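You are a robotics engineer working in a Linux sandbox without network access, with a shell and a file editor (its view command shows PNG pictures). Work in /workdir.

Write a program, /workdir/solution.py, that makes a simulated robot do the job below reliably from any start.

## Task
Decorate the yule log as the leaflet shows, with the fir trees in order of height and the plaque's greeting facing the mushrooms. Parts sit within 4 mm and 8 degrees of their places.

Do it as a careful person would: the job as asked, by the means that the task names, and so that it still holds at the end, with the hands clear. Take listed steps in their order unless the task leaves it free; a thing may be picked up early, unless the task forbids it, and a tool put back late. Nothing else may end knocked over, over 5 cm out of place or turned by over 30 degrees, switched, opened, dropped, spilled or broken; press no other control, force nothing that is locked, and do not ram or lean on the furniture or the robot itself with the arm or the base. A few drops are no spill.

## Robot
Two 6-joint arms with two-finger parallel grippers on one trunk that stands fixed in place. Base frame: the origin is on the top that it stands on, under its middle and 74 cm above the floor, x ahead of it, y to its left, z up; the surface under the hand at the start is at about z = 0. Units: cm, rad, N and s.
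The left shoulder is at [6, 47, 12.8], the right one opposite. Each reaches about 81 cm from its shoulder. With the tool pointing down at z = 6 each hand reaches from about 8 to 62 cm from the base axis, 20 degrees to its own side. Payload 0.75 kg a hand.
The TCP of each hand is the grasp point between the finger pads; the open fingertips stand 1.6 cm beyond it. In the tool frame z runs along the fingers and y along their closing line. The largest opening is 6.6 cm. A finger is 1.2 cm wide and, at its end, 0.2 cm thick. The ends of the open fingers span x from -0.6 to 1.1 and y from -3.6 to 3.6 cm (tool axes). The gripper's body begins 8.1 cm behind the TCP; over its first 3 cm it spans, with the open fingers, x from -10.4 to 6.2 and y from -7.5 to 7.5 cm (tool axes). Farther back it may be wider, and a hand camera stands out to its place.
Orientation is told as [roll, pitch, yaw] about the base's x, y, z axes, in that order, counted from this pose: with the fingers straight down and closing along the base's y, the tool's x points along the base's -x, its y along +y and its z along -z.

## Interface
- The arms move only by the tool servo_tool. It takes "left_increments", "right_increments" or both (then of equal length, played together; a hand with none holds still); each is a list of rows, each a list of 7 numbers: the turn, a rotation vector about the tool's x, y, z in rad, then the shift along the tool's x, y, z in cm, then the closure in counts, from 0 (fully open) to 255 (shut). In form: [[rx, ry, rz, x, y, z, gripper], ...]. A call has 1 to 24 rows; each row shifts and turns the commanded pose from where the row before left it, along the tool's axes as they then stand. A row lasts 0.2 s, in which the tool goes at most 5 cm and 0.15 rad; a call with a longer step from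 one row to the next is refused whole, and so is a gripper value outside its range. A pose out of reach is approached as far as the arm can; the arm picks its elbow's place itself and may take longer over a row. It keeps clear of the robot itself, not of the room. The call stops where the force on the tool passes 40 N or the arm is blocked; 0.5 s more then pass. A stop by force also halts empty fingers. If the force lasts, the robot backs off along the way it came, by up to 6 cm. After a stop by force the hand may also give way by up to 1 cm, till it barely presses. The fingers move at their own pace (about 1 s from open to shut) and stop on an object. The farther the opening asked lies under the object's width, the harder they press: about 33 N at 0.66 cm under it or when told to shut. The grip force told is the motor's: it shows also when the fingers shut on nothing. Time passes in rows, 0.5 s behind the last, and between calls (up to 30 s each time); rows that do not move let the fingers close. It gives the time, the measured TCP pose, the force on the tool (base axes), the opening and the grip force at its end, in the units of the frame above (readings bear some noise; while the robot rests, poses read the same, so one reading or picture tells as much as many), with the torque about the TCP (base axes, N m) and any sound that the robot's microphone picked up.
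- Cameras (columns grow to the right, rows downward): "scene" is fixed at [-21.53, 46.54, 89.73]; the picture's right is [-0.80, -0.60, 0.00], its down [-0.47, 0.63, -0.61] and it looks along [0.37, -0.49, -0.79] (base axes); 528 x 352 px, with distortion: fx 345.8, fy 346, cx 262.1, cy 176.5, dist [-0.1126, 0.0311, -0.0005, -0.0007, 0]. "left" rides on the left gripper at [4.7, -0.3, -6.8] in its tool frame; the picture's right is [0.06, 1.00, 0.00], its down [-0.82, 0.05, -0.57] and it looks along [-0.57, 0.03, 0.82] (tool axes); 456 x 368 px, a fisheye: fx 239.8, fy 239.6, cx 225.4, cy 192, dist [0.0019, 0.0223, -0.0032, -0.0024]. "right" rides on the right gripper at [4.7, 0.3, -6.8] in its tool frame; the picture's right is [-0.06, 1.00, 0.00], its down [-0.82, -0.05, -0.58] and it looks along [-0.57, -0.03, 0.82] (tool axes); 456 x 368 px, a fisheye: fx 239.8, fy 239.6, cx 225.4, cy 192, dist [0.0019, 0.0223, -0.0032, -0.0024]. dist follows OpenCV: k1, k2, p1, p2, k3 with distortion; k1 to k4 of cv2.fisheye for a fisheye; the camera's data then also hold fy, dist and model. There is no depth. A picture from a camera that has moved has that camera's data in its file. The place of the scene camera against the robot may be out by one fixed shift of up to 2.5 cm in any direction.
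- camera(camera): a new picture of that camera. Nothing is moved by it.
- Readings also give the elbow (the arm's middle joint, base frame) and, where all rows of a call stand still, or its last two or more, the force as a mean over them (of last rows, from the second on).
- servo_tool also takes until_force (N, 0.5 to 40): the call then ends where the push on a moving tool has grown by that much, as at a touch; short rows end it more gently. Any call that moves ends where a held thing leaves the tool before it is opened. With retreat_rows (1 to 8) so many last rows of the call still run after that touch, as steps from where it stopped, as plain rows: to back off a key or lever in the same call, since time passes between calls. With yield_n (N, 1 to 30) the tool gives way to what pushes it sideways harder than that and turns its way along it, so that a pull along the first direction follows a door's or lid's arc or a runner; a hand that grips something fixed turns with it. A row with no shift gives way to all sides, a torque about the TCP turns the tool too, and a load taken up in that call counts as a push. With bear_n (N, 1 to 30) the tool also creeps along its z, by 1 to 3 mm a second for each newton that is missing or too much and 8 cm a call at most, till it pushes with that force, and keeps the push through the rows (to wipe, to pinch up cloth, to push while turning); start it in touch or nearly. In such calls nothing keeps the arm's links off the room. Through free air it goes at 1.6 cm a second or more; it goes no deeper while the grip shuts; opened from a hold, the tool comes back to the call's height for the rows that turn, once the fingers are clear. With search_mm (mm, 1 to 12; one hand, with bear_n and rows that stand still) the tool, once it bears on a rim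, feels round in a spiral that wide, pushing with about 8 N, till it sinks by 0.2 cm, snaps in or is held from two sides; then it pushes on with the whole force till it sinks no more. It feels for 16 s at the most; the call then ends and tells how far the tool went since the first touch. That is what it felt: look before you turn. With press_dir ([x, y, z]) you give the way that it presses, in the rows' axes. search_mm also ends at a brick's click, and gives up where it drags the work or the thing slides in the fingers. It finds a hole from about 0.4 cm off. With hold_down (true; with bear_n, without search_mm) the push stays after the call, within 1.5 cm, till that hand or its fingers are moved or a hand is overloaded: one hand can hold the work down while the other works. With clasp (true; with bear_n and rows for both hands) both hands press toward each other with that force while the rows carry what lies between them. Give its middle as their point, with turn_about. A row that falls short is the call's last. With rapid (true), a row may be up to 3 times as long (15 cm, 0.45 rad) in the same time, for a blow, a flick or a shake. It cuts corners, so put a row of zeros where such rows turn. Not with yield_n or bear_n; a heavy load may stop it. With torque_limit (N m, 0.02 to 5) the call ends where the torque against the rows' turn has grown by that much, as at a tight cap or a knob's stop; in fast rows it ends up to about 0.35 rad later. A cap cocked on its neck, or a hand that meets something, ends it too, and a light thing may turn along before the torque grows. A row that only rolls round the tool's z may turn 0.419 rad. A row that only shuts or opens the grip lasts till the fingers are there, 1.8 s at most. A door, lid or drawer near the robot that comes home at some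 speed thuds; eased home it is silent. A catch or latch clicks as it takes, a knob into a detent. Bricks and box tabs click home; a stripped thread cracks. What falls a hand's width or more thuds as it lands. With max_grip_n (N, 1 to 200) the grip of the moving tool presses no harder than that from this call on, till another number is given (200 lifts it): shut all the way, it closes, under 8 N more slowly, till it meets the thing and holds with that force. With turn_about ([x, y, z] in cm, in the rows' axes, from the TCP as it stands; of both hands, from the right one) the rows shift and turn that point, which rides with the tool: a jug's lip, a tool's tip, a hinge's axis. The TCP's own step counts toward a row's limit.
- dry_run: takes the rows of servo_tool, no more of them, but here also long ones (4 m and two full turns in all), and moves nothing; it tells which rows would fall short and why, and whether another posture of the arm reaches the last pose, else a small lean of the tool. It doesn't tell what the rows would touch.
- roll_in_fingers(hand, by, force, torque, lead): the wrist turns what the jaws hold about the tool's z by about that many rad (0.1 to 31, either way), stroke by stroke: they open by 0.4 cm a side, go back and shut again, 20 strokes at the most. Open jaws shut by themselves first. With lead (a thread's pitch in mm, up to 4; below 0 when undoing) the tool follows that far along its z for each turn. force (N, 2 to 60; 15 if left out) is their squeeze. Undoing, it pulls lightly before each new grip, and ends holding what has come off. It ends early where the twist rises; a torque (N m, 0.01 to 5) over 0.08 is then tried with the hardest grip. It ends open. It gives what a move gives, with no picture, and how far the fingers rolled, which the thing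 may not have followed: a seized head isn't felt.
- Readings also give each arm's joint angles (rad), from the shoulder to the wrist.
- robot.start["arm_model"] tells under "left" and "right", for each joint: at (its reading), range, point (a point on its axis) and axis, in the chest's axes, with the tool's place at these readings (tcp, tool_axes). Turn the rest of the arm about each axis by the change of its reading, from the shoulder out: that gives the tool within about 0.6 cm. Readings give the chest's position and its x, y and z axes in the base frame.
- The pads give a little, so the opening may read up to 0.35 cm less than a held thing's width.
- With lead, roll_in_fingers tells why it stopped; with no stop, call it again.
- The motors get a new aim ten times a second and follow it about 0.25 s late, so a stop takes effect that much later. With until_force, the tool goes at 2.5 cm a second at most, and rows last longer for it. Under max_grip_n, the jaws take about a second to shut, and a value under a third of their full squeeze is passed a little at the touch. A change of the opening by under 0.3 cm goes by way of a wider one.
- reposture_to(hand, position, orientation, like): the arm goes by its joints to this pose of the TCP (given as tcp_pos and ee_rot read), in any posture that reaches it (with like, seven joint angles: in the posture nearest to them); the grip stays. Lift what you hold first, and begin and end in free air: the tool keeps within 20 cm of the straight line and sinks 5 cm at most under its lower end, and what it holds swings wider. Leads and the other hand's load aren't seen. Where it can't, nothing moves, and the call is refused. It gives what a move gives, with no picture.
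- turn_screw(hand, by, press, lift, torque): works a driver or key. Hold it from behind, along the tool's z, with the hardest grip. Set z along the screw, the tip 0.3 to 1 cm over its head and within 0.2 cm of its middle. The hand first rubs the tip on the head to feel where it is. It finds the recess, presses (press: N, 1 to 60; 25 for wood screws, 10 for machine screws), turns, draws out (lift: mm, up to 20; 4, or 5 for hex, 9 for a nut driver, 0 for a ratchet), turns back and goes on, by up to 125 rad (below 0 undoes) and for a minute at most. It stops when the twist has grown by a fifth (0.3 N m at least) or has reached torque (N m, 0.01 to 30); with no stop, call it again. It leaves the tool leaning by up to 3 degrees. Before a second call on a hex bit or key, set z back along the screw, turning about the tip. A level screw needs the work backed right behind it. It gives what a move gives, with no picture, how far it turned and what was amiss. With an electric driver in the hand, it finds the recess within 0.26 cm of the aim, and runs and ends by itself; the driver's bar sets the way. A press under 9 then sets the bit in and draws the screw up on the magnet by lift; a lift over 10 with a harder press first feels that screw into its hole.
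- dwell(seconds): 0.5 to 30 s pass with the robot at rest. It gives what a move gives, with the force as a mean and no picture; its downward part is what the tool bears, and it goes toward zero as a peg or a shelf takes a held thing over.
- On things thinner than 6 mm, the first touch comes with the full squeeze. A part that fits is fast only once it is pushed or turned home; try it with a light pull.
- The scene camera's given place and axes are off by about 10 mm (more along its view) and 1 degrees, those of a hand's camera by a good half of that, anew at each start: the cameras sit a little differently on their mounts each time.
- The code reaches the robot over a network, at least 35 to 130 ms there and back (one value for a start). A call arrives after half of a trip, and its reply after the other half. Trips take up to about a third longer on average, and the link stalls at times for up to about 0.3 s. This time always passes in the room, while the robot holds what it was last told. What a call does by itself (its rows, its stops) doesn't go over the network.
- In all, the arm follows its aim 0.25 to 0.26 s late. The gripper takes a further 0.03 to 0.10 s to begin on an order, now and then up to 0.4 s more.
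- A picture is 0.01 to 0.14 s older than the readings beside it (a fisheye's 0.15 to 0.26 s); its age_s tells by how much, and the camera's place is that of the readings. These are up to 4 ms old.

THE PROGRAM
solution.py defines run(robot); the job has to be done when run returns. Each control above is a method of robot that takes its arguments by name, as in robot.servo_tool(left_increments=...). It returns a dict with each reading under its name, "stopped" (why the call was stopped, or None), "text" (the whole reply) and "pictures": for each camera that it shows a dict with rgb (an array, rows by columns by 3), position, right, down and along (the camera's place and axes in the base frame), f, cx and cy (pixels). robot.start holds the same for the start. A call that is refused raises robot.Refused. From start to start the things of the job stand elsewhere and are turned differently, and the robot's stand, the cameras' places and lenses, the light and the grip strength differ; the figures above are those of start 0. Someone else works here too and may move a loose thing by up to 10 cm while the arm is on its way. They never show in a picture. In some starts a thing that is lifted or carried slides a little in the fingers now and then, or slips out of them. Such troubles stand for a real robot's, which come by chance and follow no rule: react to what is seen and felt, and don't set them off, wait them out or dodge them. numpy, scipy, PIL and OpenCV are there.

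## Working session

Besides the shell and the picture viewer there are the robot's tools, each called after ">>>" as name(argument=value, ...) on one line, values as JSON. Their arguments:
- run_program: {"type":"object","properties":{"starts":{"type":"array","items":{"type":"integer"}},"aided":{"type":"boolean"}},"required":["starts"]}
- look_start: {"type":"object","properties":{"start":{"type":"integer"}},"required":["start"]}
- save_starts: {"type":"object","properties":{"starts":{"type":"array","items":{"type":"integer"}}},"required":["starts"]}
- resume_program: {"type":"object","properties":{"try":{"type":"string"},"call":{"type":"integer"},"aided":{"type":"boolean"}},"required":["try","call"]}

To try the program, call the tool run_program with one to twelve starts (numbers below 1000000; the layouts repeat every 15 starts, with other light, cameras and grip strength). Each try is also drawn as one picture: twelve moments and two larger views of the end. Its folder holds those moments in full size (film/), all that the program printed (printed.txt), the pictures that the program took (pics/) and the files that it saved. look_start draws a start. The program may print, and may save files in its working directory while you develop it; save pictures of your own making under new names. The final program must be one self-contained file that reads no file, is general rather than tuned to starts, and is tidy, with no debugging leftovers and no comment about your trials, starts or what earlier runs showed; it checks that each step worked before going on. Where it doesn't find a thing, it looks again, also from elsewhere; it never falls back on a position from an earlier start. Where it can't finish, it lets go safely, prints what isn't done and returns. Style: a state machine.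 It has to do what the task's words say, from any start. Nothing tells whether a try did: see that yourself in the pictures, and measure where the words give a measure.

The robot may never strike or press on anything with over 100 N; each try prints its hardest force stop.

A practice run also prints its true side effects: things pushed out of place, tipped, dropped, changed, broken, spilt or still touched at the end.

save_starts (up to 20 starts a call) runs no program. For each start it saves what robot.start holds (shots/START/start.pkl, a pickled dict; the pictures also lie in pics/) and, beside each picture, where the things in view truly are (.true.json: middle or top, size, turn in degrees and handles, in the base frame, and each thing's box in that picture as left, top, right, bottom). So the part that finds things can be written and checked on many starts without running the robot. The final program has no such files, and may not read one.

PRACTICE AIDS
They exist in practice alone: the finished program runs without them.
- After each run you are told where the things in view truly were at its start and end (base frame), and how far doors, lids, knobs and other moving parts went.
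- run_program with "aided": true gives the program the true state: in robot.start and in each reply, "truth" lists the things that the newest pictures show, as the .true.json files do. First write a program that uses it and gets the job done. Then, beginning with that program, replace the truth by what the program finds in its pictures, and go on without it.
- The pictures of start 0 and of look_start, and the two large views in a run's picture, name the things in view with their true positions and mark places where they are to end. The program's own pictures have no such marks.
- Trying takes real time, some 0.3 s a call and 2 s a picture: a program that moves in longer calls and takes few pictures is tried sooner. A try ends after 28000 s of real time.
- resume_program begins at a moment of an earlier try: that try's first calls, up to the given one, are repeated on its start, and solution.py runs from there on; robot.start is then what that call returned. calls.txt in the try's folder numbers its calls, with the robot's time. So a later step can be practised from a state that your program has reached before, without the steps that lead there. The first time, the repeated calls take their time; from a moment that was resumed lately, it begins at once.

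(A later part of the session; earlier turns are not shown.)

```bash
cd /workdir; cat src/10_geometry.py src/15_shapes.py src/28_colour.py
```

```text
"""Decorates the yule log: end plates, fir trees, plaque, mushroom stems, mushroom caps.

Lengths are in cm and angles in rad unless a name says degrees. A pose is a 4 x 4 matrix.
"""
import contextlib
import itertools

import cv2
import numpy as np
from scipy.optimize import differential_evolution, least_squares
from scipy.sparse.csgraph import dijkstra
from scipy.spatial import ConvexHull
from scipy.spatial.transform import Rotation


class Trouble(Exception):
    """A step did not work; the state machine decides what follows."""


# ---------------------------------------------------------------- poses

TOOL_DOWN = np.diag([-1.0, 1.0, -1.0, 1.0])
UP = np.array([0.0, 0.0, 1.0])


def pose(shift=(0, 0, 0), turn=(0, 0, 0)):
    T = np.eye(4)
    T[:3, :3] = cv2.Rodrigues(np.array(turn, float))[0]
    T[:3, 3] = shift
    return T


def flat_pose(x, y, yaw=0.0, z=0.0):
    return pose((x, y, z), (0, 0, yaw))


def from_twist(v):
    return pose(v[:3], v[3:6])


def to_twist(T):
    return np.r_[T[:3, 3], Rotation.from_matrix(T[:3, :3]).as_rotvec()]


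def inverse(T):
    out = np.eye(4)
    out[:3, :3] = T[:3, :3].T
    out[:3, 3] = -T[:3, :3].T @ T[:3, 3]
    return out


def apply(T, points):
    return np.asarray(points, float) @ T[:3, :3].T + T[:3, 3]


def shifted(T, by):
    out = T.copy()
    out[:3, 3] += by
    return out


def yaw_of(T):
    return np.arctan2(T[1, 0], T[0, 0])


def lean_of(T):
    return np.arccos(np.clip(T[2, 2], -1, 1))


def wrap(angle):
    return (angle + np.pi) % (2 * np.pi) - np.pi


def unit(v):
    v = np.asarray(v, float)
    return v / (np.linalg.norm(v, axis=-1, keepdims=True) + 1e-12)


def variances(deviations):
    return np.diag(np.square(deviations))


def tool_pose(point, heading_deg, tilt_deg=0.0):
    """Fingers down and leaning by tilt towards the heading, the way that the camera looks."""
    heading, tilt = np.radians([heading_deg, tilt_deg])
    return pose(point, (0, 0, heading)) @ pose(turn=(0, -tilt, 0)) @ TOOL_DOWN


# ---------------------------------------------------------------- shapes

class Solid:
    """A convex piece of a thing. Its colour names the layer of a picture in which its outline shows."""

    def __init__(self, corners, colour=None):
        self.corners, self.colour = np.array(corners, float), colour
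        hull = ConvexHull(self.corners)
        self.planes = np.unique(hull.equations.round(5), axis=0)
        self.middle = (self.corners.min(axis=0) + self.corners.max(axis=0)) / 2
        self.radius = np.linalg.norm(self.corners - self.middle, axis=1).max()
        edges = [(*np.delete(hull.simplices[face], k), face, other)
                 for face, row in enumerate(hull.neighbors) for k, other in enumerate(row)
                 if face < other and hull.equations[face, :3] @ hull.equations[other, :3] < 0.99999]
        edges = np.array(edges)
        self.ends, self.sides = edges[:, :2], hull.equations[edges[:, 2:]]
        self.triangles = self.corners[hull.simplices]

    def distance(self, points):
        heights = self.planes[:, :3] @ np.atleast_2d(points).T + self.planes[:, 3:]
        return heights.max(axis=0).reshape(np.shape(points)[:-1])

    def depth(self, eye, rays):
        """How far along each unit ray the solid is met; infinite where it is missed."""
        out = np.full(len(rays), np.inf)
        near = np.linalg.norm(np.cross(rays, self.middle - eye), axis=1) < self.radius
        if near.any():
            slope = rays[near] @ self.planes[:, :3].T + 1e-12
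            reach = -(self.planes[:, :3] @ eye + self.planes[:, 3]) / slope
            enter = np.where(slope < 0, reach, 0).max(axis=1)
            leave = np.where(slope > 0, reach, np.inf).min(axis=1)
            out[near] = np.where(enter < leave, enter, np.inf)
        return out

    def outline(self, eye, spacing):
        """Points on the outline seen from the eye, that angle apart, with tangents and outward directions."""
        facing = self.sides[..., :3] @ eye + self.sides[..., 3] > 0
        chosen = np.flatnonzero(facing[:, 0] != facing[:, 1])
        a, b = self.corners[self.ends[chosen, 0]], self.corners[self.ends[chosen, 1]]
        spans = np.linalg.norm(unit(a - eye) - unit(b - eye), axis=1) + 1e-9
        marks = np.arange(spacing / 2, spans.sum(), spacing)
        k = np.searchsorted(np.cumsum(spans), marks)
        share = ((np.cumsum(spans)[k] - marks) / spans[k])[:, None]
        weight = share * np.linalg.norm(a[k] - eye, axis=1, keepdims=True)
        share = weight / (weight + (1 - share) * np.linalg.norm(b[k] - eye, axis=1, keepdims=True))
        points = a[k] + share * (b[k] - a[k])
        return points, unit(b[k] - a[k]), points - self.middle


def box(x, y, z, colour=None):
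    """Each of x, y and z is a (low, high) pair, or a half width."""
    return Solid(list(itertools.product(*[v if np.ndim(v) else (-v, v) for v in (x, y, z)])), colour)


def lathe(profile, colour=None, at=(0, 0), sides=32):
    """A round solid from (radius, height) pairs."""
    turn = np.arange(sides) * 2 * np.pi / sides
    return Solid([(at[0] + r * np.cos(a), at[1] + r * np.sin(a), z) for r, z in profile for a in turn], colour)


def line_marks(a, b, count, outward, colour):
    a, b = np.array(a, float), np.array(b, float)
    return [(a + (b - a) * (k + 0.5) / count, unit(b - a), outward, colour) for k in range(count)]


def circle_marks(centre, radius, count, sign, colour):
    turn = np.arange(count) * 2 * np.pi / count
    ways = np.c_[np.cos(turn), np.sin(turn), 0 * turn]
    return [(centre + radius * way, np.cross(UP, way), sign * way, colour) for way in ways]


class Shape:
    """Solids as they look, marks (edges drawn on them) and the bulk that a hand keeps clear of."""

    def __init__(self, kind, solids, marks=(), bulk=None):
        self.kind, self.solids = kind, solids
        self.marks = [np.array(column) for column in zip(*marks)]
        self.bulk = solids if bulk is None else bulk
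        corners = np.vstack([solid.corners for solid in solids])
        self.height = corners[:, 2].max()
        self.radius = np.abs(corners[:, 0]).max()
        self.colour = solids[0].colour
        self.centre = (corners.min(axis=0) + corners.max(axis=0)) / 2
        self.extent = np.linalg.norm(corners - self.centre, axis=1).max()

    def skin(self, spacing):
        """Points all over the bulk, about that far apart."""
        points = [solid.corners for solid in self.bulk]
        for triangle in np.concatenate([solid.triangles for solid in self.bulk]):
            count = int(2 * np.linalg.norm(np.ptp(triangle, axis=0)) / spacing) + 1
            shares = [(i, j, count - i - j) for i in range(count + 1) for j in range(count + 1 - i)]
            points.append(np.array(shares) @ triangle / count)
        points = np.vstack(points)
        return points[np.unique(np.round(points / spacing), axis=0, return_index=True)[1]]


class Thing:
    def __init__(self, shape, at=None):
        self.shape, self.pose = shape, np.eye(4) if at is None else at

    @property
    def middle(self):
        return apply(self.pose, [0, 0, self.shape.height / 2])

    def distance(self, points):
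        local = apply(inverse(self.pose), points)
        return np.min([solid.distance(local) for solid in self.shape.bulk], axis=0)


# The log's frame lies under the middle of its board, with the mushrooms' rings towards -x.
BOARD_TOP, LOG_TOP, LOG_X, LOG_END = 0.8, 7.6, 2.58, 12.52
HOLES_Y, SLOT_Y, GROOVE_Y = (9.33, 4.21, -0.31), -7.24, 12.87
RINGS, RING_TOP = ((-5.03, 8.515), (-5.335, 2.5), (-5.035, -8.52)), 1.36


def log_shape():
    bend = np.linspace(0, np.pi / 2, 9)
    section = [(side * (1.18 + 2.82 * np.cos(a)), LOG_TOP - 2.82 + 2.82 * np.sin(a)) for side in (-1, 1) for a in bend]
    section += [(-4.0, BOARD_TOP), (4.0, BOARD_TOP)]
    solids = [Solid([(x * (8 - bevel), y * (16 - bevel), z) for x in (-1, 1) for y in (-1, 1)
                     for bevel, z in ((0.1, 0), (0, 0.1), (0, 0.7), (0.1, BOARD_TOP))], "gold"),
              Solid([(LOG_X + x, y, z) for x, z in section for y in (-LOG_END, LOG_END)], "not gold")]
    marks = []
    for side in (-1, 1):
        solids.append(box((LOG_X - 4.69, LOG_X + 4.69), sorted((side * 13.21, side * 13.9)), (BOARD_TOP, 2.04), "not gold"))
        solids += [box(sorted((LOG_X + way * 4.1, LOG_X + way * 4.69)), sorted((side * 12.17, side * 13.21)),
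                       (BOARD_TOP, 2.04), "not gold") for way in (-1, 1)]
        for x, way in ((0.685, side), (0.364, -side)):
            marks += line_marks((LOG_X + side * x, SLOT_Y - 3, LOG_TOP), (LOG_X + side * x, SLOT_Y + 3, LOG_TOP),
                                10, (way, 0, 0), "white")
        marks += [mark for way in (-1, 1) for mark in 2 * line_marks(
            (LOG_X + way * 0.4, SLOT_Y + side * 3.19, LOG_TOP), (LOG_X + way * 0.66, SLOT_Y + side * 3.19, LOG_TOP),
            1, (0, side, 0), "white")]
    for y in HOLES_Y:
        marks += circle_marks((LOG_X, y, LOG_TOP), 0.835, 20, 1, "white")
        marks += circle_marks((LOG_X, y, LOG_TOP), 0.455, 10, -1, "white")
    bulk = solids + [lathe([(1.55, BOARD_TOP), (1.55, RING_TOP)], at=at, sides=12) for at in RINGS]
    for (x, y), begin in itertools.product(RINGS, np.arange(16) * np.pi / 8):
        solids.append(Solid([(x + r * np.cos(begin + k * np.pi / 16), y + r * np.sin(begin + k * np.pi / 16), z)
                             for r, k in ((1.145, 0), (1.145, 2), (1.547, 0), (1.547, 1), (1.547, 2))
                             for z in (BOARD_TOP, RING_TOP)], "not gold"))
    return Shape("log", solids, marks, bulk)


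def flat_shape(kind, half, half_thickness, height, colour):
    """A hand sees it edge on, so its corners are marked: they tell how it lies between the fingers."""
    marks = [mark for side in (-1, 1) for z, way, layer in ((0, -1, colour), (height, 1, "any"))
             for mark in line_marks((side * half, -half_thickness / 2, z), (side * half, half_thickness / 2, z),
                                    12, (side, 0, way), layer)]
    return Shape(kind, [box(half, half_thickness, (0, height), colour)], marks)


def tree_shape(tiers):
    radii, levels = 0.435 + 0.327 * np.arange(tiers)[::-1], PEG + 0.93 * np.arange(tiers + 1)
    solids = [lathe([(r - 0.11, low), (r - 0.03, low + 0.03), (r, low + 0.11), (r, high - 0.11), (r - 0.03, high - 0.03),
                     (r - 0.11, high)], "green") for r, low, high in zip(radii, levels, levels[1:])]
    solids.append(lathe([(0.15, 0), (0.33, 0.35), (0.33, PEG)], "peg", sides=16))
    return Shape("tree", solids, bulk=[lathe([(radii[0], PEG), (radii[0], levels[1]), (0.44, levels[-1])], sides=12),
                                       solids[-1]])


PEG = 2.73
LOG = log_shape()
PLATE = flat_shape("plate", 4.0, 0.3, 8.0, "brown")
PLAQUE = flat_shape("plaque", 3.05, 0.25, 4.2, "ivory")
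TREES = [tree_shape(tiers) for tiers in (6, 5, 4)]
STEM = Shape("stem", [lathe([(0.93, 0), (1.04, 0.15), (1.04, 1.63), (0.51, 2.54)], "cream"),
                      lathe([(0.51, 2.54), (0.51, 3.13), (0.42, 3.28)], "cream", sides=16)])
CAP = Shape("cap", [lathe([(1.67, 0), (1.7, 0.1), (1.7, 0.88), (1.44, 1.41), (0.8, 1.8)], "red")])
RACK_PITCH, RACK_FLOOR, BLOCK_PITCH = 5.5, 0.6, 6.6
RACK = Shape("rack", [box(4.5, 8.0, (0, RACK_FLOOR), "pale")]
             + [box(4.0, (k * RACK_PITCH - 0.85, k * RACK_PITCH + 0.85), (RACK_FLOOR, 1.8), "pale") for k in (-1, 0, 1)])
BLOCK = Shape("block", [box(3.0, 9.5, (0, 3.0), "wood")])
LEAFLET = Shape("leaflet", [Solid([(x + back, y, z) for x, z in ((0, 0), (7.7, 29)) for back in (0, 0.5) for y in (-21, 21)]),
                            box((0, 13.6), 21, (0, 0.4))],
                line_marks((0, -20.5, 0), (0, 20.5, 0), 40, (-1, 0, 0), "pale")
                + [mark for side in (-1, 1) for a, b in (((0.1, 0.4), (2.15, 8)), ((0.5, 0.2), (13, 0.2)))
                   for mark in line_marks((a[0], 21 * side, a[1]), (b[0], 21 * side, b[1]), 14, (0, side, 0), "pale")])
MAST_POLE = apply(pose((0.7, 0, 6), (0, np.radians(-17), 0)), lathe([(2.0, 0), (2.0, 60)], sides=12).corners)
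MAST = Shape("mast", [lathe([(4.9, 0), (4.9, 4.4)], "any"), box(3.4, 3.4, (4.4, 6.3)), box(2.8, 2.8, (6.3, 11.5)),
                      Solid(MAST_POLE)])
ARM_BASE = Shape("arm base", [lathe([(r, 0), (r, top)], sides=16) for r, top in ((11.0, 2), (7.0, 17))])
WALL = Shape("wall", [box((43.8, 50), 70, (0, 70))])

# A finger in the tool's frame, y counted outward from its pad: the wedge, then the root.
FINGER_TIP = np.array([0.32, 0.0, 1.6])
FINGER_WAIST = [(1.8, 0.3, -3), (1.8, 2.35, -3), (-2.0, 0.4, -3), (-2.0, 2.5, -3)]
FINGER_PIECES = [FINGER_WAIST + list(itertools.product((-0.18, 0.82), (0, 0.2), (1.62,))),
                 FINGER_WAIST + [(2.7, 0.5, -4), (2.7, 2.9, -4), (-3.0, 0.6, -4.5), (-3.0, 2.9, -4.5),
                                 (2.2, 0.5, -6.3), (2.2, 3, -6.3), (-2.6, 0.6, -7), (-2.6, 3, -7)]]
FINGERS = {side: Shape("finger", [Solid(np.multiply(piece, (1, side, 1))) for piece in FINGER_PIECES])
           for side in (-1, 1)}
PALM = Shape("palm", [box((-3.0, 2.6), 7.8, (-9.6, -6.9)), box(3.7, 3.5, (-13.5, -8.3)),
                      lathe([(4.3, -22.5), (4.3, -13)], sides=12), box((-11.9, -3.5), 2.6, (-13.6, -9)),
                      box((2.5, 6.3), 1.2, (-8.9, -6.7))])


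def fingers_of(tool, gap):
    return [Thing(shape, tool @ pose((0, side * gap / 2, 0))) for side, shape in FINGERS.items()]


def finger_edges(gap):
    """The sharp edges of the open fingers, by which a camera's place on the hand is found."""
    marks = []
    for side in (-1, 1):
        def at(x, y, z):
            return x, side * (gap / 2 + y), z
        marks += line_marks(at(0.833, 0.237, 1.414), at(1.430, 1.569, -1.591), 16, (1, side, 0), "dark")
        marks += line_marks(at(-0.280, 0.017, 1.295), at(-2.388, 0.605, -4.512), 24, (0, -side, 0), "dark")
        marks += line_marks(at(0.666, 0.013, 1.605), at(-0.034, 0.013, 1.601), 6, (0, -side, 0), "dark")
    return Shape("finger edges", [box(0.01, 0.01, 0.01)], marks)


# ---------------------------------------------------------------- colours

TABLE_GREY = 100.0


def ramp(values, low, high):
    return np.clip((values - low) / (high - low), 0, 1)


def colour_layer(rgb, colour):
    """For each pixel of a balanced picture, from 0 to 1, how much it has that colour."""
    red, green, blue = np.log(rgb + 8).transpose(2, 0, 1)
    warm, yellow, light = red - green, green - blue, rgb.mean(axis=2) / TABLE_GREY
    if colour in ("gold", "not gold"):
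        gold = ramp(yellow - warm + 0.3 * ramp(light, 1.4, 1.9), 0.1, 0.45) * ramp(yellow, 0.04, 0.1)
        return gold if colour == "gold" else 1 - gold * ramp(green, 2.7, 4.9)
    return {
        "any": lambda: 0 * light,
        "dark": lambda: ramp(rgb.max(axis=2) / TABLE_GREY, 0.8, 0.45),
        "white": lambda: ramp(rgb[..., 1] / TABLE_GREY, 0.4, 1.6),
        "peg": lambda: ramp(rgb[..., 1] / TABLE_GREY, 0.35, 0.8),
        "green": lambda: ramp(-warm, 0.08, 0.35),
        "red": lambda: ramp(warm - 0.5 * yellow, 0.15, 0.55) * ramp(rgb[..., 0] / TABLE_GREY, 0.2, 0.45),
        "pale": lambda: ramp(yellow, 0.03, 0.07) * ramp(yellow, 0.45, 0.3) * ramp(warm, 0.24, 0.16) * ramp(light, 0.5, 0.8),
        "cream": lambda: ramp(yellow, 0.04, 0.11) * ramp(yellow, 0.45, 0.3) * ramp(warm, 0.24, 0.16) * ramp(light, 0.15, 0.3),
        "ivory": lambda: ramp(yellow, 0.12, 0.2) * ramp(yellow, 0.5, 0.35) * ramp(warm, 0.26, 0.18) * ramp(light, 0.45, 0.75),
        "brown": lambda: ramp(warm, 0.12, 0.26) * ramp(yellow - warm, 0.5, 0.3) * ramp(warm - yellow, 0.5, 0.3),
        "wood": lambda: ramp(warm, 0.1, 0.2) * ramp(warm, 0.45, 0.33) * ramp(yellow, 0.2, 0.32) * ramp(yellow, 0.7, 0.55),
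    }[colour]()
```

```bash
cd /workdir; cat src/30_vision.py src/35_finding.py
```

```text
# ---------------------------------------------------------------- seeing

# How far a thing may be from where it is thought to be: three shifts and three turns.
ON_TABLE, IN_VIEW = (0.6, 0.6, 0.12, 0.004, 0.004, 0.05), (0.4, 0.4, 0.2, 0.004, 0.004, 0.02)
IN_PLACE, OUT_OF_PLACE = (0.1, 0.1, 0.08, 0.015, 0.015, 0.015), (0.4, 0.4, 0.5, 0.12, 0.12, 0.08)


class Picture:
    """A picture of a hand's camera, with the colours balanced so that the table is grey."""

    def __init__(self, data, eye, q, gap):
        self.eye, self.q, self.gap = eye, q, gap
        self.raw = data["rgb"].astype(np.float32)
        self.focal, self.centre = np.array([data["f"], data["fy"]]), np.array([data["cx"], data["cy"]])
        self.bend = np.r_[1.0, data["dist"]]
        self.size = np.array(self.raw.shape[1::-1])
        self.refresh()

    def refresh(self):
        """Takes up the camera's present calibration."""
        self.tool = self.eye.chain.true_pose(self.q)
        self.pose = self.tool @ self.eye.mount
        self.fingers = fingers_of(self.tool, self.gap)
        self.rgb = cv2.GaussianBlur(self.raw * self.eye.gain.astype(np.float32), (0, 0), 0.7)
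        self.layers = {}

    def layer(self, colour):
        if colour not in self.layers:
            self.layers[colour] = colour_layer(self.rgb, colour).astype(np.float32)
        return self.layers[colour]

    def project(self, points):
        local = apply(inverse(self.pose), points)
        off = np.hypot(local[..., 0], local[..., 1]) + 1e-9
        angle = np.minimum(np.arctan2(off, local[..., 2]), 1.5)
        scale = angle * np.polyval(self.bend[::-1], angle ** 2) / off
        return self.centre + self.focal * local[..., :2] * scale[..., None]

    def rays(self, pixels):
        flat = (np.asarray(pixels, float) - self.centre) / self.focal
        off = np.linalg.norm(flat, axis=-1, keepdims=True) + 1e-9
        angle = off
        for _ in range(6):
            angle = off / np.polyval(self.bend[::-1], angle ** 2)
        return np.concatenate([flat / off * np.sin(angle), np.cos(angle)], axis=-1) @ self.pose[:3, :3].T

    def on_level(self, pixels, height):
        rays = self.rays(pixels)
        return self.pose[:3, 3] + rays * ((height - self.pose[2, 3]) / np.minimum(rays[..., 2:], -1e-3))

    def shows(self, pixels, margin=4):
        inside = np.all((pixels > margin) & (pixels < self.size - 1 - margin), axis=-1)
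        return inside & (np.linalg.norm(pixels - self.centre, axis=-1) < 250 - margin)

    def first_met(self, pixels, things):
        """The distance, the thing's number and the colour of what each pixel's ray meets first."""
        rays = self.rays(pixels)
        depth, owner = np.full(len(rays), np.inf), np.full(len(rays), -1)
        colour = np.full(len(rays), None)
        for number, thing in enumerate(things):
            eye, local = apply(inverse(thing.pose), self.pose[:3, 3]), rays @ thing.pose[:3, :3]
            for solid in thing.shape.solids:
                met = solid.depth(eye, local)
                nearer = met < depth
                depth[nearer], owner[nearer], colour[nearer] = met[nearer], number, solid.colour
        return depth, owner, colour

    def sees(self, points, things=()):
        """Which points lie in the picture with nothing in front of them."""
        pixels = self.project(points)
        depth = self.first_met(pixels, [*self.fingers, *things])[0]
        return self.shows(pixels) & (depth > np.linalg.norm(points - self.pose[:3, 3], axis=1) - 0.2)


def sample(image, pixels):
    flat = pixels.reshape(-1, pixels.shape[-2], 2).astype(np.float32)
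    values = cv2.remap(image, flat[..., 0], flat[..., 1], cv2.INTER_CUBIC, borderMode=cv2.BORDER_REPLICATE)
    return values.reshape(pixels.shape[:-1] + image.shape[2:])


class Edges:
    """The points on a thing's outline and marks that a picture should show, in the thing's frame."""

    def __init__(self, picture, thing, others=(), spacing=4.0, hidden=True, plain=False):
        self.picture = picture
        eye = apply(inverse(thing.pose), picture.pose[:3, 3])
        parts = [(*solid.outline(eye, spacing / picture.focal[0]), solid.colour)
                 for solid in thing.shape.solids if solid.colour]
        parts = [(*part[:3], np.full(len(part[0]), part[3], object), np.ones(len(part[0]), bool)) for part in parts]
        if thing.shape.marks:
            parts.append((*thing.shape.marks, np.zeros(len(thing.shape.marks[0]), bool)))
        points, tangents, outward, colours, outline = (np.concatenate(column) for column in zip(*parts))
        pixels = picture.project(apply(thing.pose, points))
        along = picture.project(apply(thing.pose, points + 0.01 * tangents)) - pixels
        normals = unit(along[:, ::-1] * (1, -1))
        away = picture.project(apply(thing.pose, points + 0.01 * unit(outward))) - pixels
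        normals *= np.sign((normals * away).sum(axis=1, keepdims=True))
        keep = picture.shows(pixels)
        if hidden and keep.any():
            k = np.flatnonzero(keep)
            things = [thing, *picture.fingers, *others]
            probes = np.concatenate([pixels[k] + by * normals[k] for by in (-1.5, 0.5, 3.0)])
            depth, owner, colour = (v.reshape(3, -1) for v in picture.first_met(probes, things))
            distance = np.linalg.norm(points[k] - eye, axis=1)
            inside = (owner[0] == 0) & (colour[0] == colours[k])
            clear = np.all((depth[1:] > distance - np.where(owner[1:] == 0, 0.9, 0.1)) & (colour[1:] != colours[k]), axis=0)
            clear &= (colours[k] != "not gold") | (colour[2] == "gold")
            open_mark = np.all((depth > distance - 1.2) & ((owner == 0) | (depth > distance)), axis=0)
            keep[k] = np.where(outline[k], inside & clear, open_mark)
        self.points, self.colours = points[keep], np.where(plain, "any", colours[keep])
        self.pixels, self.normals = pixels[keep], normals[keep]
        self.distances = np.linalg.norm(self.points - eye, axis=1)

    def across(self, pixels):
        """Each point's own layer at the given pixels (points along the last axis but one)."""
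        values = np.zeros(pixels.shape[:-1])
        for colour in set(self.colours):
            k = self.colours == colour
            values[..., k] = sample(self.picture.layer(colour), pixels[..., k, :])
        return values

    def measure(self, reach):
        """How many pixels outward, up to reach, each edge truly lies, and whether it was found."""
        if not len(self.points):
            return np.zeros(0), np.zeros(0, bool)
        steps = np.arange(-reach - 3, reach + 3.01, 0.5)
        pixels = self.pixels + steps[:, None, None] * self.normals
        rgb, share = sample(self.picture.rgb, pixels), self.across(pixels)
        slope = np.linalg.norm(rgb[2:] - rgb[:-2], axis=-1)[3:-3]
        fall = np.maximum(share[:-8] - share[8:], share[2:-6] - share[6:-2]) + (self.colours == "any")
        steps = steps[4:-4]
        before, here, after = slope[:-2], slope[1:-1], slope[2:]
        good = (here >= before) & (here >= after) & (here > 2.5) & (fall[1:-1] > 0.25)
        score = good * fall[1:-1] * np.sqrt(here) * np.exp(-0.5 * (steps[1:-1, None] / reach) ** 2)
        best = score.argmax(axis=0), np.arange(len(self.points))
        bend = np.minimum(before[best] - 2 * here[best] + after[best], -1e-6)
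        return steps[1:-1][best[0]] + 0.25 * (before[best] - after[best]) / bend, score[best] > 0

    def agreement(self, poses, slack):
        """For each pose of the thing, from -1 to 1, how well the colours change within slack of its edges."""
        if len(self.points) < 5:
            return np.zeros(len(poses))
        scores, by = [], np.maximum(2.0, 0.8 * slack * self.picture.focal[0] / self.distances)[:, None]
        for chunk in np.array_split(poses, 1 + len(poses) // 2000):
            pixels = self.picture.project(np.einsum("kij,nj->kni", chunk[:, :3, :3], self.points) + chunk[:, None, :3, 3])
            fall = self.across(pixels - by * self.normals) - self.across(pixels + by * self.normals)
            scores.append((fall * self.picture.shows(pixels)).mean(axis=1))
        return np.concatenate(scores)


class Fit:
    """A thing's pose drawn onto its edges in a picture.

    spread says how far the pose may be from the given one, as six deviations or their covariance: shifts and
    turns along the axes of the pivot, which is the thing's own pose if none is given.
    A plain fit takes edges of any colour.
    """

    def __init__(self, picture, thing, spread, reaches=(8, 5, 3, 2), others=(), pivot=None, hidden=True, plain=False):
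        self.picture, self.shape, self.others = picture, thing.shape, others
        self.pivot = thing.pose if pivot is None else pivot
        self.local = inverse(self.pivot) @ thing.pose
        stiffness = np.linalg.inv(spread if np.ndim(spread) == 2 else variances(spread))
        self.twist = np.zeros(6)
        for reach in reaches:
            edges = Edges(picture, Thing(thing.shape, self.moved(self.twist)), others, hidden=hidden, plain=plain)
            offsets, found = edges.measure(reach)
            points, normals = edges.points[found], edges.normals[found]
            seen = edges.pixels[found] + offsets[found, None] * normals

            def misses(twist):
                return ((picture.project(apply(self.moved(twist), points)) - seen) * normals).sum(axis=1)

            miss = misses(self.twist)
            J = np.array([(misses(self.twist + 1e-5 * axis) - miss) / 1e-5 for axis in np.eye(6)]).T
            step = np.zeros(6)
            for scale in np.maximum(reach / np.array([1.0, 2.0, 3.0, 4.0]), 0.5):
                weight = 1 / (1 + ((miss + J @ step) / scale) ** 2) / (2 * scale) ** 2
                self.information = J.T @ (J * weight[:, None])
                self.doubt = np.linalg.inv(self.information + stiffness)
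                step = -self.doubt @ (J.T @ (weight * miss) + stiffness @ self.twist)
            self.twist = self.twist + step
        self.pose = self.moved(self.twist)
        self.from_camera = inverse(picture.pose) @ self.pose
        self.expected = len(edges.points)
        self.matched = int((np.abs(miss + J @ step) < 1.3).sum())
        self.share = self.matched / max(self.expected, 1)

    def moved(self, twist):
        return self.pivot @ from_twist(twist) @ self.local

    def holds(self, count=12, share=0.55):
        """Whether enough of the outline lies on edges of its colour; where sheen spoils that, other edges count too."""
        return self.matched >= count and (self.share >= share or (self.share >= 0.6 * share and self.cover() > 0.8))

    def cover(self):
        """The share of the outline that lies on edges of any colour."""
        offsets, found = Edges(self.picture, Thing(self.shape, self.pose), self.others, plain=True).measure(2)
        return (found & (np.abs(offsets) < 1.3)).sum() / max(len(found), 1)

    def confirmed(self, cover):
        """Whether that share of the outline lies on edges, and enough of those have the thing's colour."""
        coloured = Fit(self.picture, Thing(self.shape, self.pose), IN_PLACE, (2,), self.others)
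        return self.cover() > cover and coloured.holds(6, 0.4)


def fit_either(picture, thing, others, pivot, narrow, wide):
    """The fit, by colours or plain, that lies best on the edges; one in the wide spread has to be clearly better."""
    options = [(Fit(picture, thing, spread, reaches, others, pivot, plain=plain), handicap + 0.015 * plain)
               for spread, reaches, handicap in ((narrow, (7, 4, 3, 2), 0.0), (wide, (14, 10, 6, 4, 3, 2), 0.09))
               for plain in (False, True)]
    return max(options, key=lambda option: option[0].cover() - option[1])[0]


def slid(pictures, thing, reach, step, turns=(0.0,), others=()):
    """The pose, of those slid and turned on the table around the thing's, that suits the pictures best."""
    slides = np.arange(-reach, reach + 1e-6, step)
    best, best_pose = -1.0, thing.pose
    for turn in turns:
        turned = Thing(thing.shape, pose(thing.pose[:3, 3], (0, 0, turn)) @ shifted(thing.pose, -thing.pose[:3, 3]))
        poses = np.array([shifted(turned.pose, (x, y, 0)) for x in slides for y in slides])
        scores = sum(Edges(picture, turned, others, spacing=6.0).agreement(poses, step) for picture in pictures)
        if scores.max() > best:
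            best, best_pose = scores.max(), poses[scores.argmax()]
    return best_pose, best / len(pictures)


def blobs(picture, colour, height, level=0.5):
    """The patches of a colour, largest first, each as its points on the level of that height."""
    mask = cv2.morphologyEx((picture.layer(colour) > level).astype(np.uint8), cv2.MORPH_OPEN, np.ones((3, 3)))
    count, labels, stats, _ = cv2.connectedComponentsWithStats(mask)
    out = []
    for label in 1 + np.argsort(-stats[1:, cv2.CC_STAT_AREA]):
        if stats[label, cv2.CC_STAT_AREA] >= 20:
            out.append(picture.on_level(np.argwhere(labels == label)[:, ::-1], height))
    return out


class Eye:
    """A hand's camera: its place on the hand and its colour balance."""

    MOUNTS = {"left": [4.522, -0.289, -6.846, -0.4932, -0.4657, 1.4595],
              "right": [4.532, 0.29, -6.85, -0.4741, -0.503, 1.574]}

    def __init__(self, name, chain):
        self.name, self.chain = name, chain
        self.mount = from_twist(self.MOUNTS[name])
        self.gain = np.ones(3)

    def calibrate(self, pictures):
        self.balance(pictures)
        self.find_mount(pictures)
        for picture in pictures:
            picture.refresh()

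    def balance(self, pictures):
        """Takes the table, the commonest thing around the robot's foot, for grey."""
        floor = np.array([(x, y, 0) for x in range(0, 24) for y in range(-36, 37)], float)
        colours = np.vstack([sample(p.raw, p.project(floor[p.sees(floor)])[None])[0] for p in pictures
                             if p.sees(floor).any()])
        plain = colours[(np.ptp(colours, axis=1) < 0.25 * colours.max(axis=1)) & (colours.min(axis=1) > 45)]
        self.gain = TABLE_GREY / np.median(plain, axis=0)

    def find_mount(self, pictures):
        """Finds the camera's place on the hand from the open fingers' edges."""
        nominal = from_twist(self.MOUNTS[self.name])
        spread = np.array([0.4, 0.4, 0.5, 0.008, 0.008, 0.008])
        information, pull = np.diag(1 / spread ** 2), np.zeros(6)
        fits = []
        for picture in pictures:
            self.mount = nominal
            picture.refresh()
            fingers = Thing(finger_edges(FULL_GAP), picture.tool)
            fits.append(Fit(picture, fingers, spread, (40, 30, 20, 12, 8, 5, 3, 2, 2), pivot=picture.pose, hidden=False))
        for fit in fits:
            if fit.matched > 0.8 * max(other.matched for other in fits):
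                information += fit.information
                pull += (fit.information + np.diag(1 / spread ** 2)) @ fit.twist
        self.mount = nominal @ inverse(from_twist(np.linalg.solve(information, pull)))


# ---------------------------------------------------------------- finding things

TABLE_AREA = np.array([[-7.0, -56.0], [44.0, 56.0]])


def on_table(points):
    return np.all((points[..., :2] > TABLE_AREA[0]) & (points[..., :2] < TABLE_AREA[1]), axis=-1)


def upright(T, height=0.0):
    return flat_pose(T[0, 3], T[1, 3], yaw_of(T), height)


def search_log(picture, others=()):
    """The log's pose from one picture, with nothing known of its place."""
    gold = [points for points in blobs(picture, "gold", BOARD_TOP) if len(points) > 250 and on_table(points).all()]
    if not gold:
        return None
    guess = Thing(LOG, flat_pose(*np.median(np.vstack(gold[:2]), axis=0)[:2] + (3, 0)))
    guess.pose, _ = slid([picture], guess, 12, 0.8, np.radians(np.arange(-24, 25, 4)), others)
    return refit_log(picture, guess.pose, 1.5, others)


def refit_log(picture, near, reach, others=()):
    """The log's fit with all six freedoms, as seen by a camera that may be some degrees out."""
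    guess = Thing(LOG, near)
    guess.pose, _ = slid([picture], guess, reach, 0.3, np.radians(np.arange(-8, 9, 2)), others)
    fit = Fit(picture, guess, (2, 2, 1.5, 0.06, 0.06, 0.06), (10, 8, 6, 4, 3, 2, 2), others)
    return fit if fit.holds(80, 0.6) else None


def calibrate(sightings):
    """Finds the arms' joint offsets and sags, and the log's pose, from (picture, fit) pairs of the log."""
    chains = list({picture.eye.name: picture.eye.chain for picture, _ in sightings}.values())
    unexplained = np.diag(np.square([0.07, 0.07, 0.07, 0.003, 0.003, 0.003]))
    views = []
    for picture, fit in sightings:
        doubt = np.linalg.inv(fit.information + np.eye(6)) + unexplained
        views.append((picture, fit.from_camera, np.linalg.cholesky(np.linalg.inv(doubt)).T))
    spread = np.tile([0.035] * 6 + [0.015] * 3, len(chains))

    def misses(v):
        out = [v[3:] / spread]
        for picture, seen, weight in views:
            k = 3 + 9 * chains.index(picture.eye.chain)
            tool = picture.eye.chain.true_pose(picture.q, v[k:k + 9])
            out.append(weight @ to_twist(inverse(tool @ picture.eye.mount @ seen) @ flat_pose(*v[:3])))
        return np.concatenate(out)

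    first = sightings[0][1].pose
    best = least_squares(misses, np.r_[first[0, 3], first[1, 3], yaw_of(first), 0 * spread], loss="soft_l1", f_scale=2.0)
    for k, chain in enumerate(chains):
        chain.calibration = best.x[3 + 9 * k:12 + 9 * k]
    return flat_pose(*best.x[:3])


def sight_log(pictures):
    """(picture, fit) pairs for those pictures of one camera that show the log; each one improves the calibration."""
    first = next(((picture, fit) for picture in pictures if (fit := search_log(picture))), None)
    sightings = [first] if first else []
    for picture in pictures:
        if sightings and picture is not first[0]:
            near = calibrate(sightings)
            picture.refresh()
            if fit := refit_log(picture, near, 3.0):
                sightings.append((picture, fit))
    return sightings


def refit(picture, thing, others, reach=0.0, spread=ON_TABLE, turns=(0.0,)):
    """The fit of a thing that rests about where it is thought to be."""
    near = slid([picture], thing, reach, 0.25, turns, others)[0] if reach else thing.pose
    return Fit(picture, Thing(thing.shape, near), spread, (6, 4, 3, 2), others)


def find_leaflet(pictures, log):
    """The leaflet stands behind the log; its foot and sides are searched for there."""
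    guess = Thing(LEAFLET, log.pose @ pose((14, 0, 0)))
    for reach, step, turns in ((14, 1.0, np.arange(-12, 13, 3)), (4, 0.5, (-2, 0, 2)), (0.8, 0.2, (-1, 0, 1))):
        guess.pose, score = slid(pictures, guess, reach, step, np.radians(turns), [log])
    return guess if score > 0.12 else None


def find_mast(pictures):
    """The calibrated frame may be shifted a little against the robot's own, so the mast is found by its foot."""
    mast = Thing(MAST)
    pictures = [picture for picture in pictures if picture.sees(np.array([[4.0, 0, 4.4]]))[0]]
    for reaches in ((12, 8, 5, 3, 2), (6, 4, 3, 2)):
        fits = [Fit(picture, mast, (1.5, 0.5, 0.05, 0.002, 0.002, 0.002), reaches) for picture in pictures]
        if places := [fit.pose[:2, 3] for fit in fits if fit.holds(10, 0.7)]:
            mast.pose = flat_pose(*np.median(places, axis=0))
    return mast.pose


def free_of(point, things, margin=0.0):
    return bool(on_table(point)) and all(thing.distance(point) > margin for thing in things)


def find_holder(pictures, shape, others):
    """The rack or the block, by its colour and outline; it may be turned end for end."""
    best = None
    for picture in pictures:
        for points in blobs(picture, shape.colour, shape.height)[:6]:
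            points = points[on_table(points)][::3]
            for other in others:
                points = points[other.distance(points) > 0.5]
            if len(points) < 150:
                continue
            centre, sides, angle = cv2.minAreaRect(points[:, :2].astype(np.float32))
            if not (12 < max(sides) < 25 and 4.5 < min(sides) < 14):
                continue
            guess = Thing(shape, flat_pose(*centre, np.radians(angle + 90 * (sides[0] > sides[1]))))
            guess.pose, _ = slid([picture], guess, 2.4, 0.4, np.radians([-8, -4, 0, 4, 8]), others)
            fit = refit(picture, guess, others)
            if fit.holds(40, 0.45) and (best is None or fit.matched * fit.share > best.matched * best.share):
                best = fit
    return None if best is None else Thing(shape, upright(best.pose))


def find_in_holder(pictures, holder, shapes, pitch, floor, others):
    """Which of the shapes stands in which of a holder's three places, and just where."""
    places = [holder.pose @ pose((0, k * pitch, floor)) for k in (-1, 0, 1)]
    near = sorted(pictures, key=lambda p: -p.sees(np.array([T[:3, 3] for T in places]), others).sum()
                  + np.linalg.norm(p.pose[:3, 3] - holder.middle) / 100)[:3]

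    def arranged(order):
        return [Thing(shape, T) for shape, T in zip(order, places) if shape]

    def suits(things):
        return sum(slid([p], thing, 0.4, 0.2, others=[holder, *others, *(t for t in things if t is not thing)])[1]
                   for thing in things for p in near)

    things = max(map(arranged, set(itertools.permutations([*shapes, None, None, None][:3]))), key=suits)
    found = []
    for thing in things:
        rest = [holder, *others, *(t for t in things if t is not thing)]
        fit = max((refit(p, thing, rest, spread=(0.4, 0.25, 0.1, 0.004, 0.004, 0.02)) for p in near),
                  key=lambda f: f.matched * f.share)
        if fit.holds(10, 0.5):
            found.append(Thing(thing.shape, upright(fit.pose, floor)))
    return found


def find_standing(pictures, shape, others):
    """All things of a round shape that stand on the table."""
    fits = []
    for picture in pictures:
        for points in blobs(picture, shape.colour, shape.height / 2):
            middle = np.median(points, axis=0)
            size = np.percentile(np.linalg.norm(points - middle, axis=1), 90)
            if not (0.5 * shape.radius < size < 2.2 * shape.radius and free_of(middle, others, 0.5)
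                    and np.linalg.norm(middle - picture.pose[:3, 3]) < 50 and picture.sees(middle[None], others)[0]):
                continue
            fit = refit(picture, Thing(shape, flat_pose(*middle[:2])), others, reach=0.75)
            if fit.holds(10, 0.7):
                fits.append(fit)
    found = []
    for fit in sorted(fits, key=lambda f: -f.matched * f.share):
        if all(np.linalg.norm(fit.pose[:2, 3] - thing.pose[:2, 3]) > 1.8 * shape.radius for thing in found):
            found.append(Thing(shape, upright(fit.pose)))
    return found


def lettering(picture, plaque, side, others):
    """The area of one face of the plaque in the picture, and how much dark writing shows on it."""
    fit = refit(picture, plaque, others, 1.25)
    plaque = Thing(PLAQUE, fit.pose)
    face = apply(plaque.pose, [(x, side * 0.26, z) for x in np.linspace(-2.2, 2.2, 40) for z in np.linspace(1.7, 3.5, 16)])
    if not (fit.holds() and picture.sees(face[::13], [plaque, *others]).all()):
        return 0.0, 0.0
    pixels = picture.project(face)
    light = sample(picture.rgb[..., 1], pixels[None])[0].reshape(40, 16)
    return cv2.contourArea(cv2.convexHull(pixels.astype(np.float32))), float(np.std(light / np.median(light, axis=0)))


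def greeting_side(pictures, plaque, others):
    """Towards which of its own y directions the plaque's greeting faces (-1 or 1), or None if that doesn't show."""
    writing = {}
    for side in (-1, 1):
        area, contrast = max((lettering(picture, plaque, side, others) for picture in pictures
                              if side * apply(inverse(plaque.pose), picture.pose[:3, 3])[1] > 1), default=(0, 0))
        if area > 300:
            writing[side] = contrast
    if len(writing) == 1:
        writing[-next(iter(writing))] = 0.065
    if not writing or max(writing.values()) < 1.3 * min(writing.values()):
        return None
    return max(writing, key=writing.get)
```

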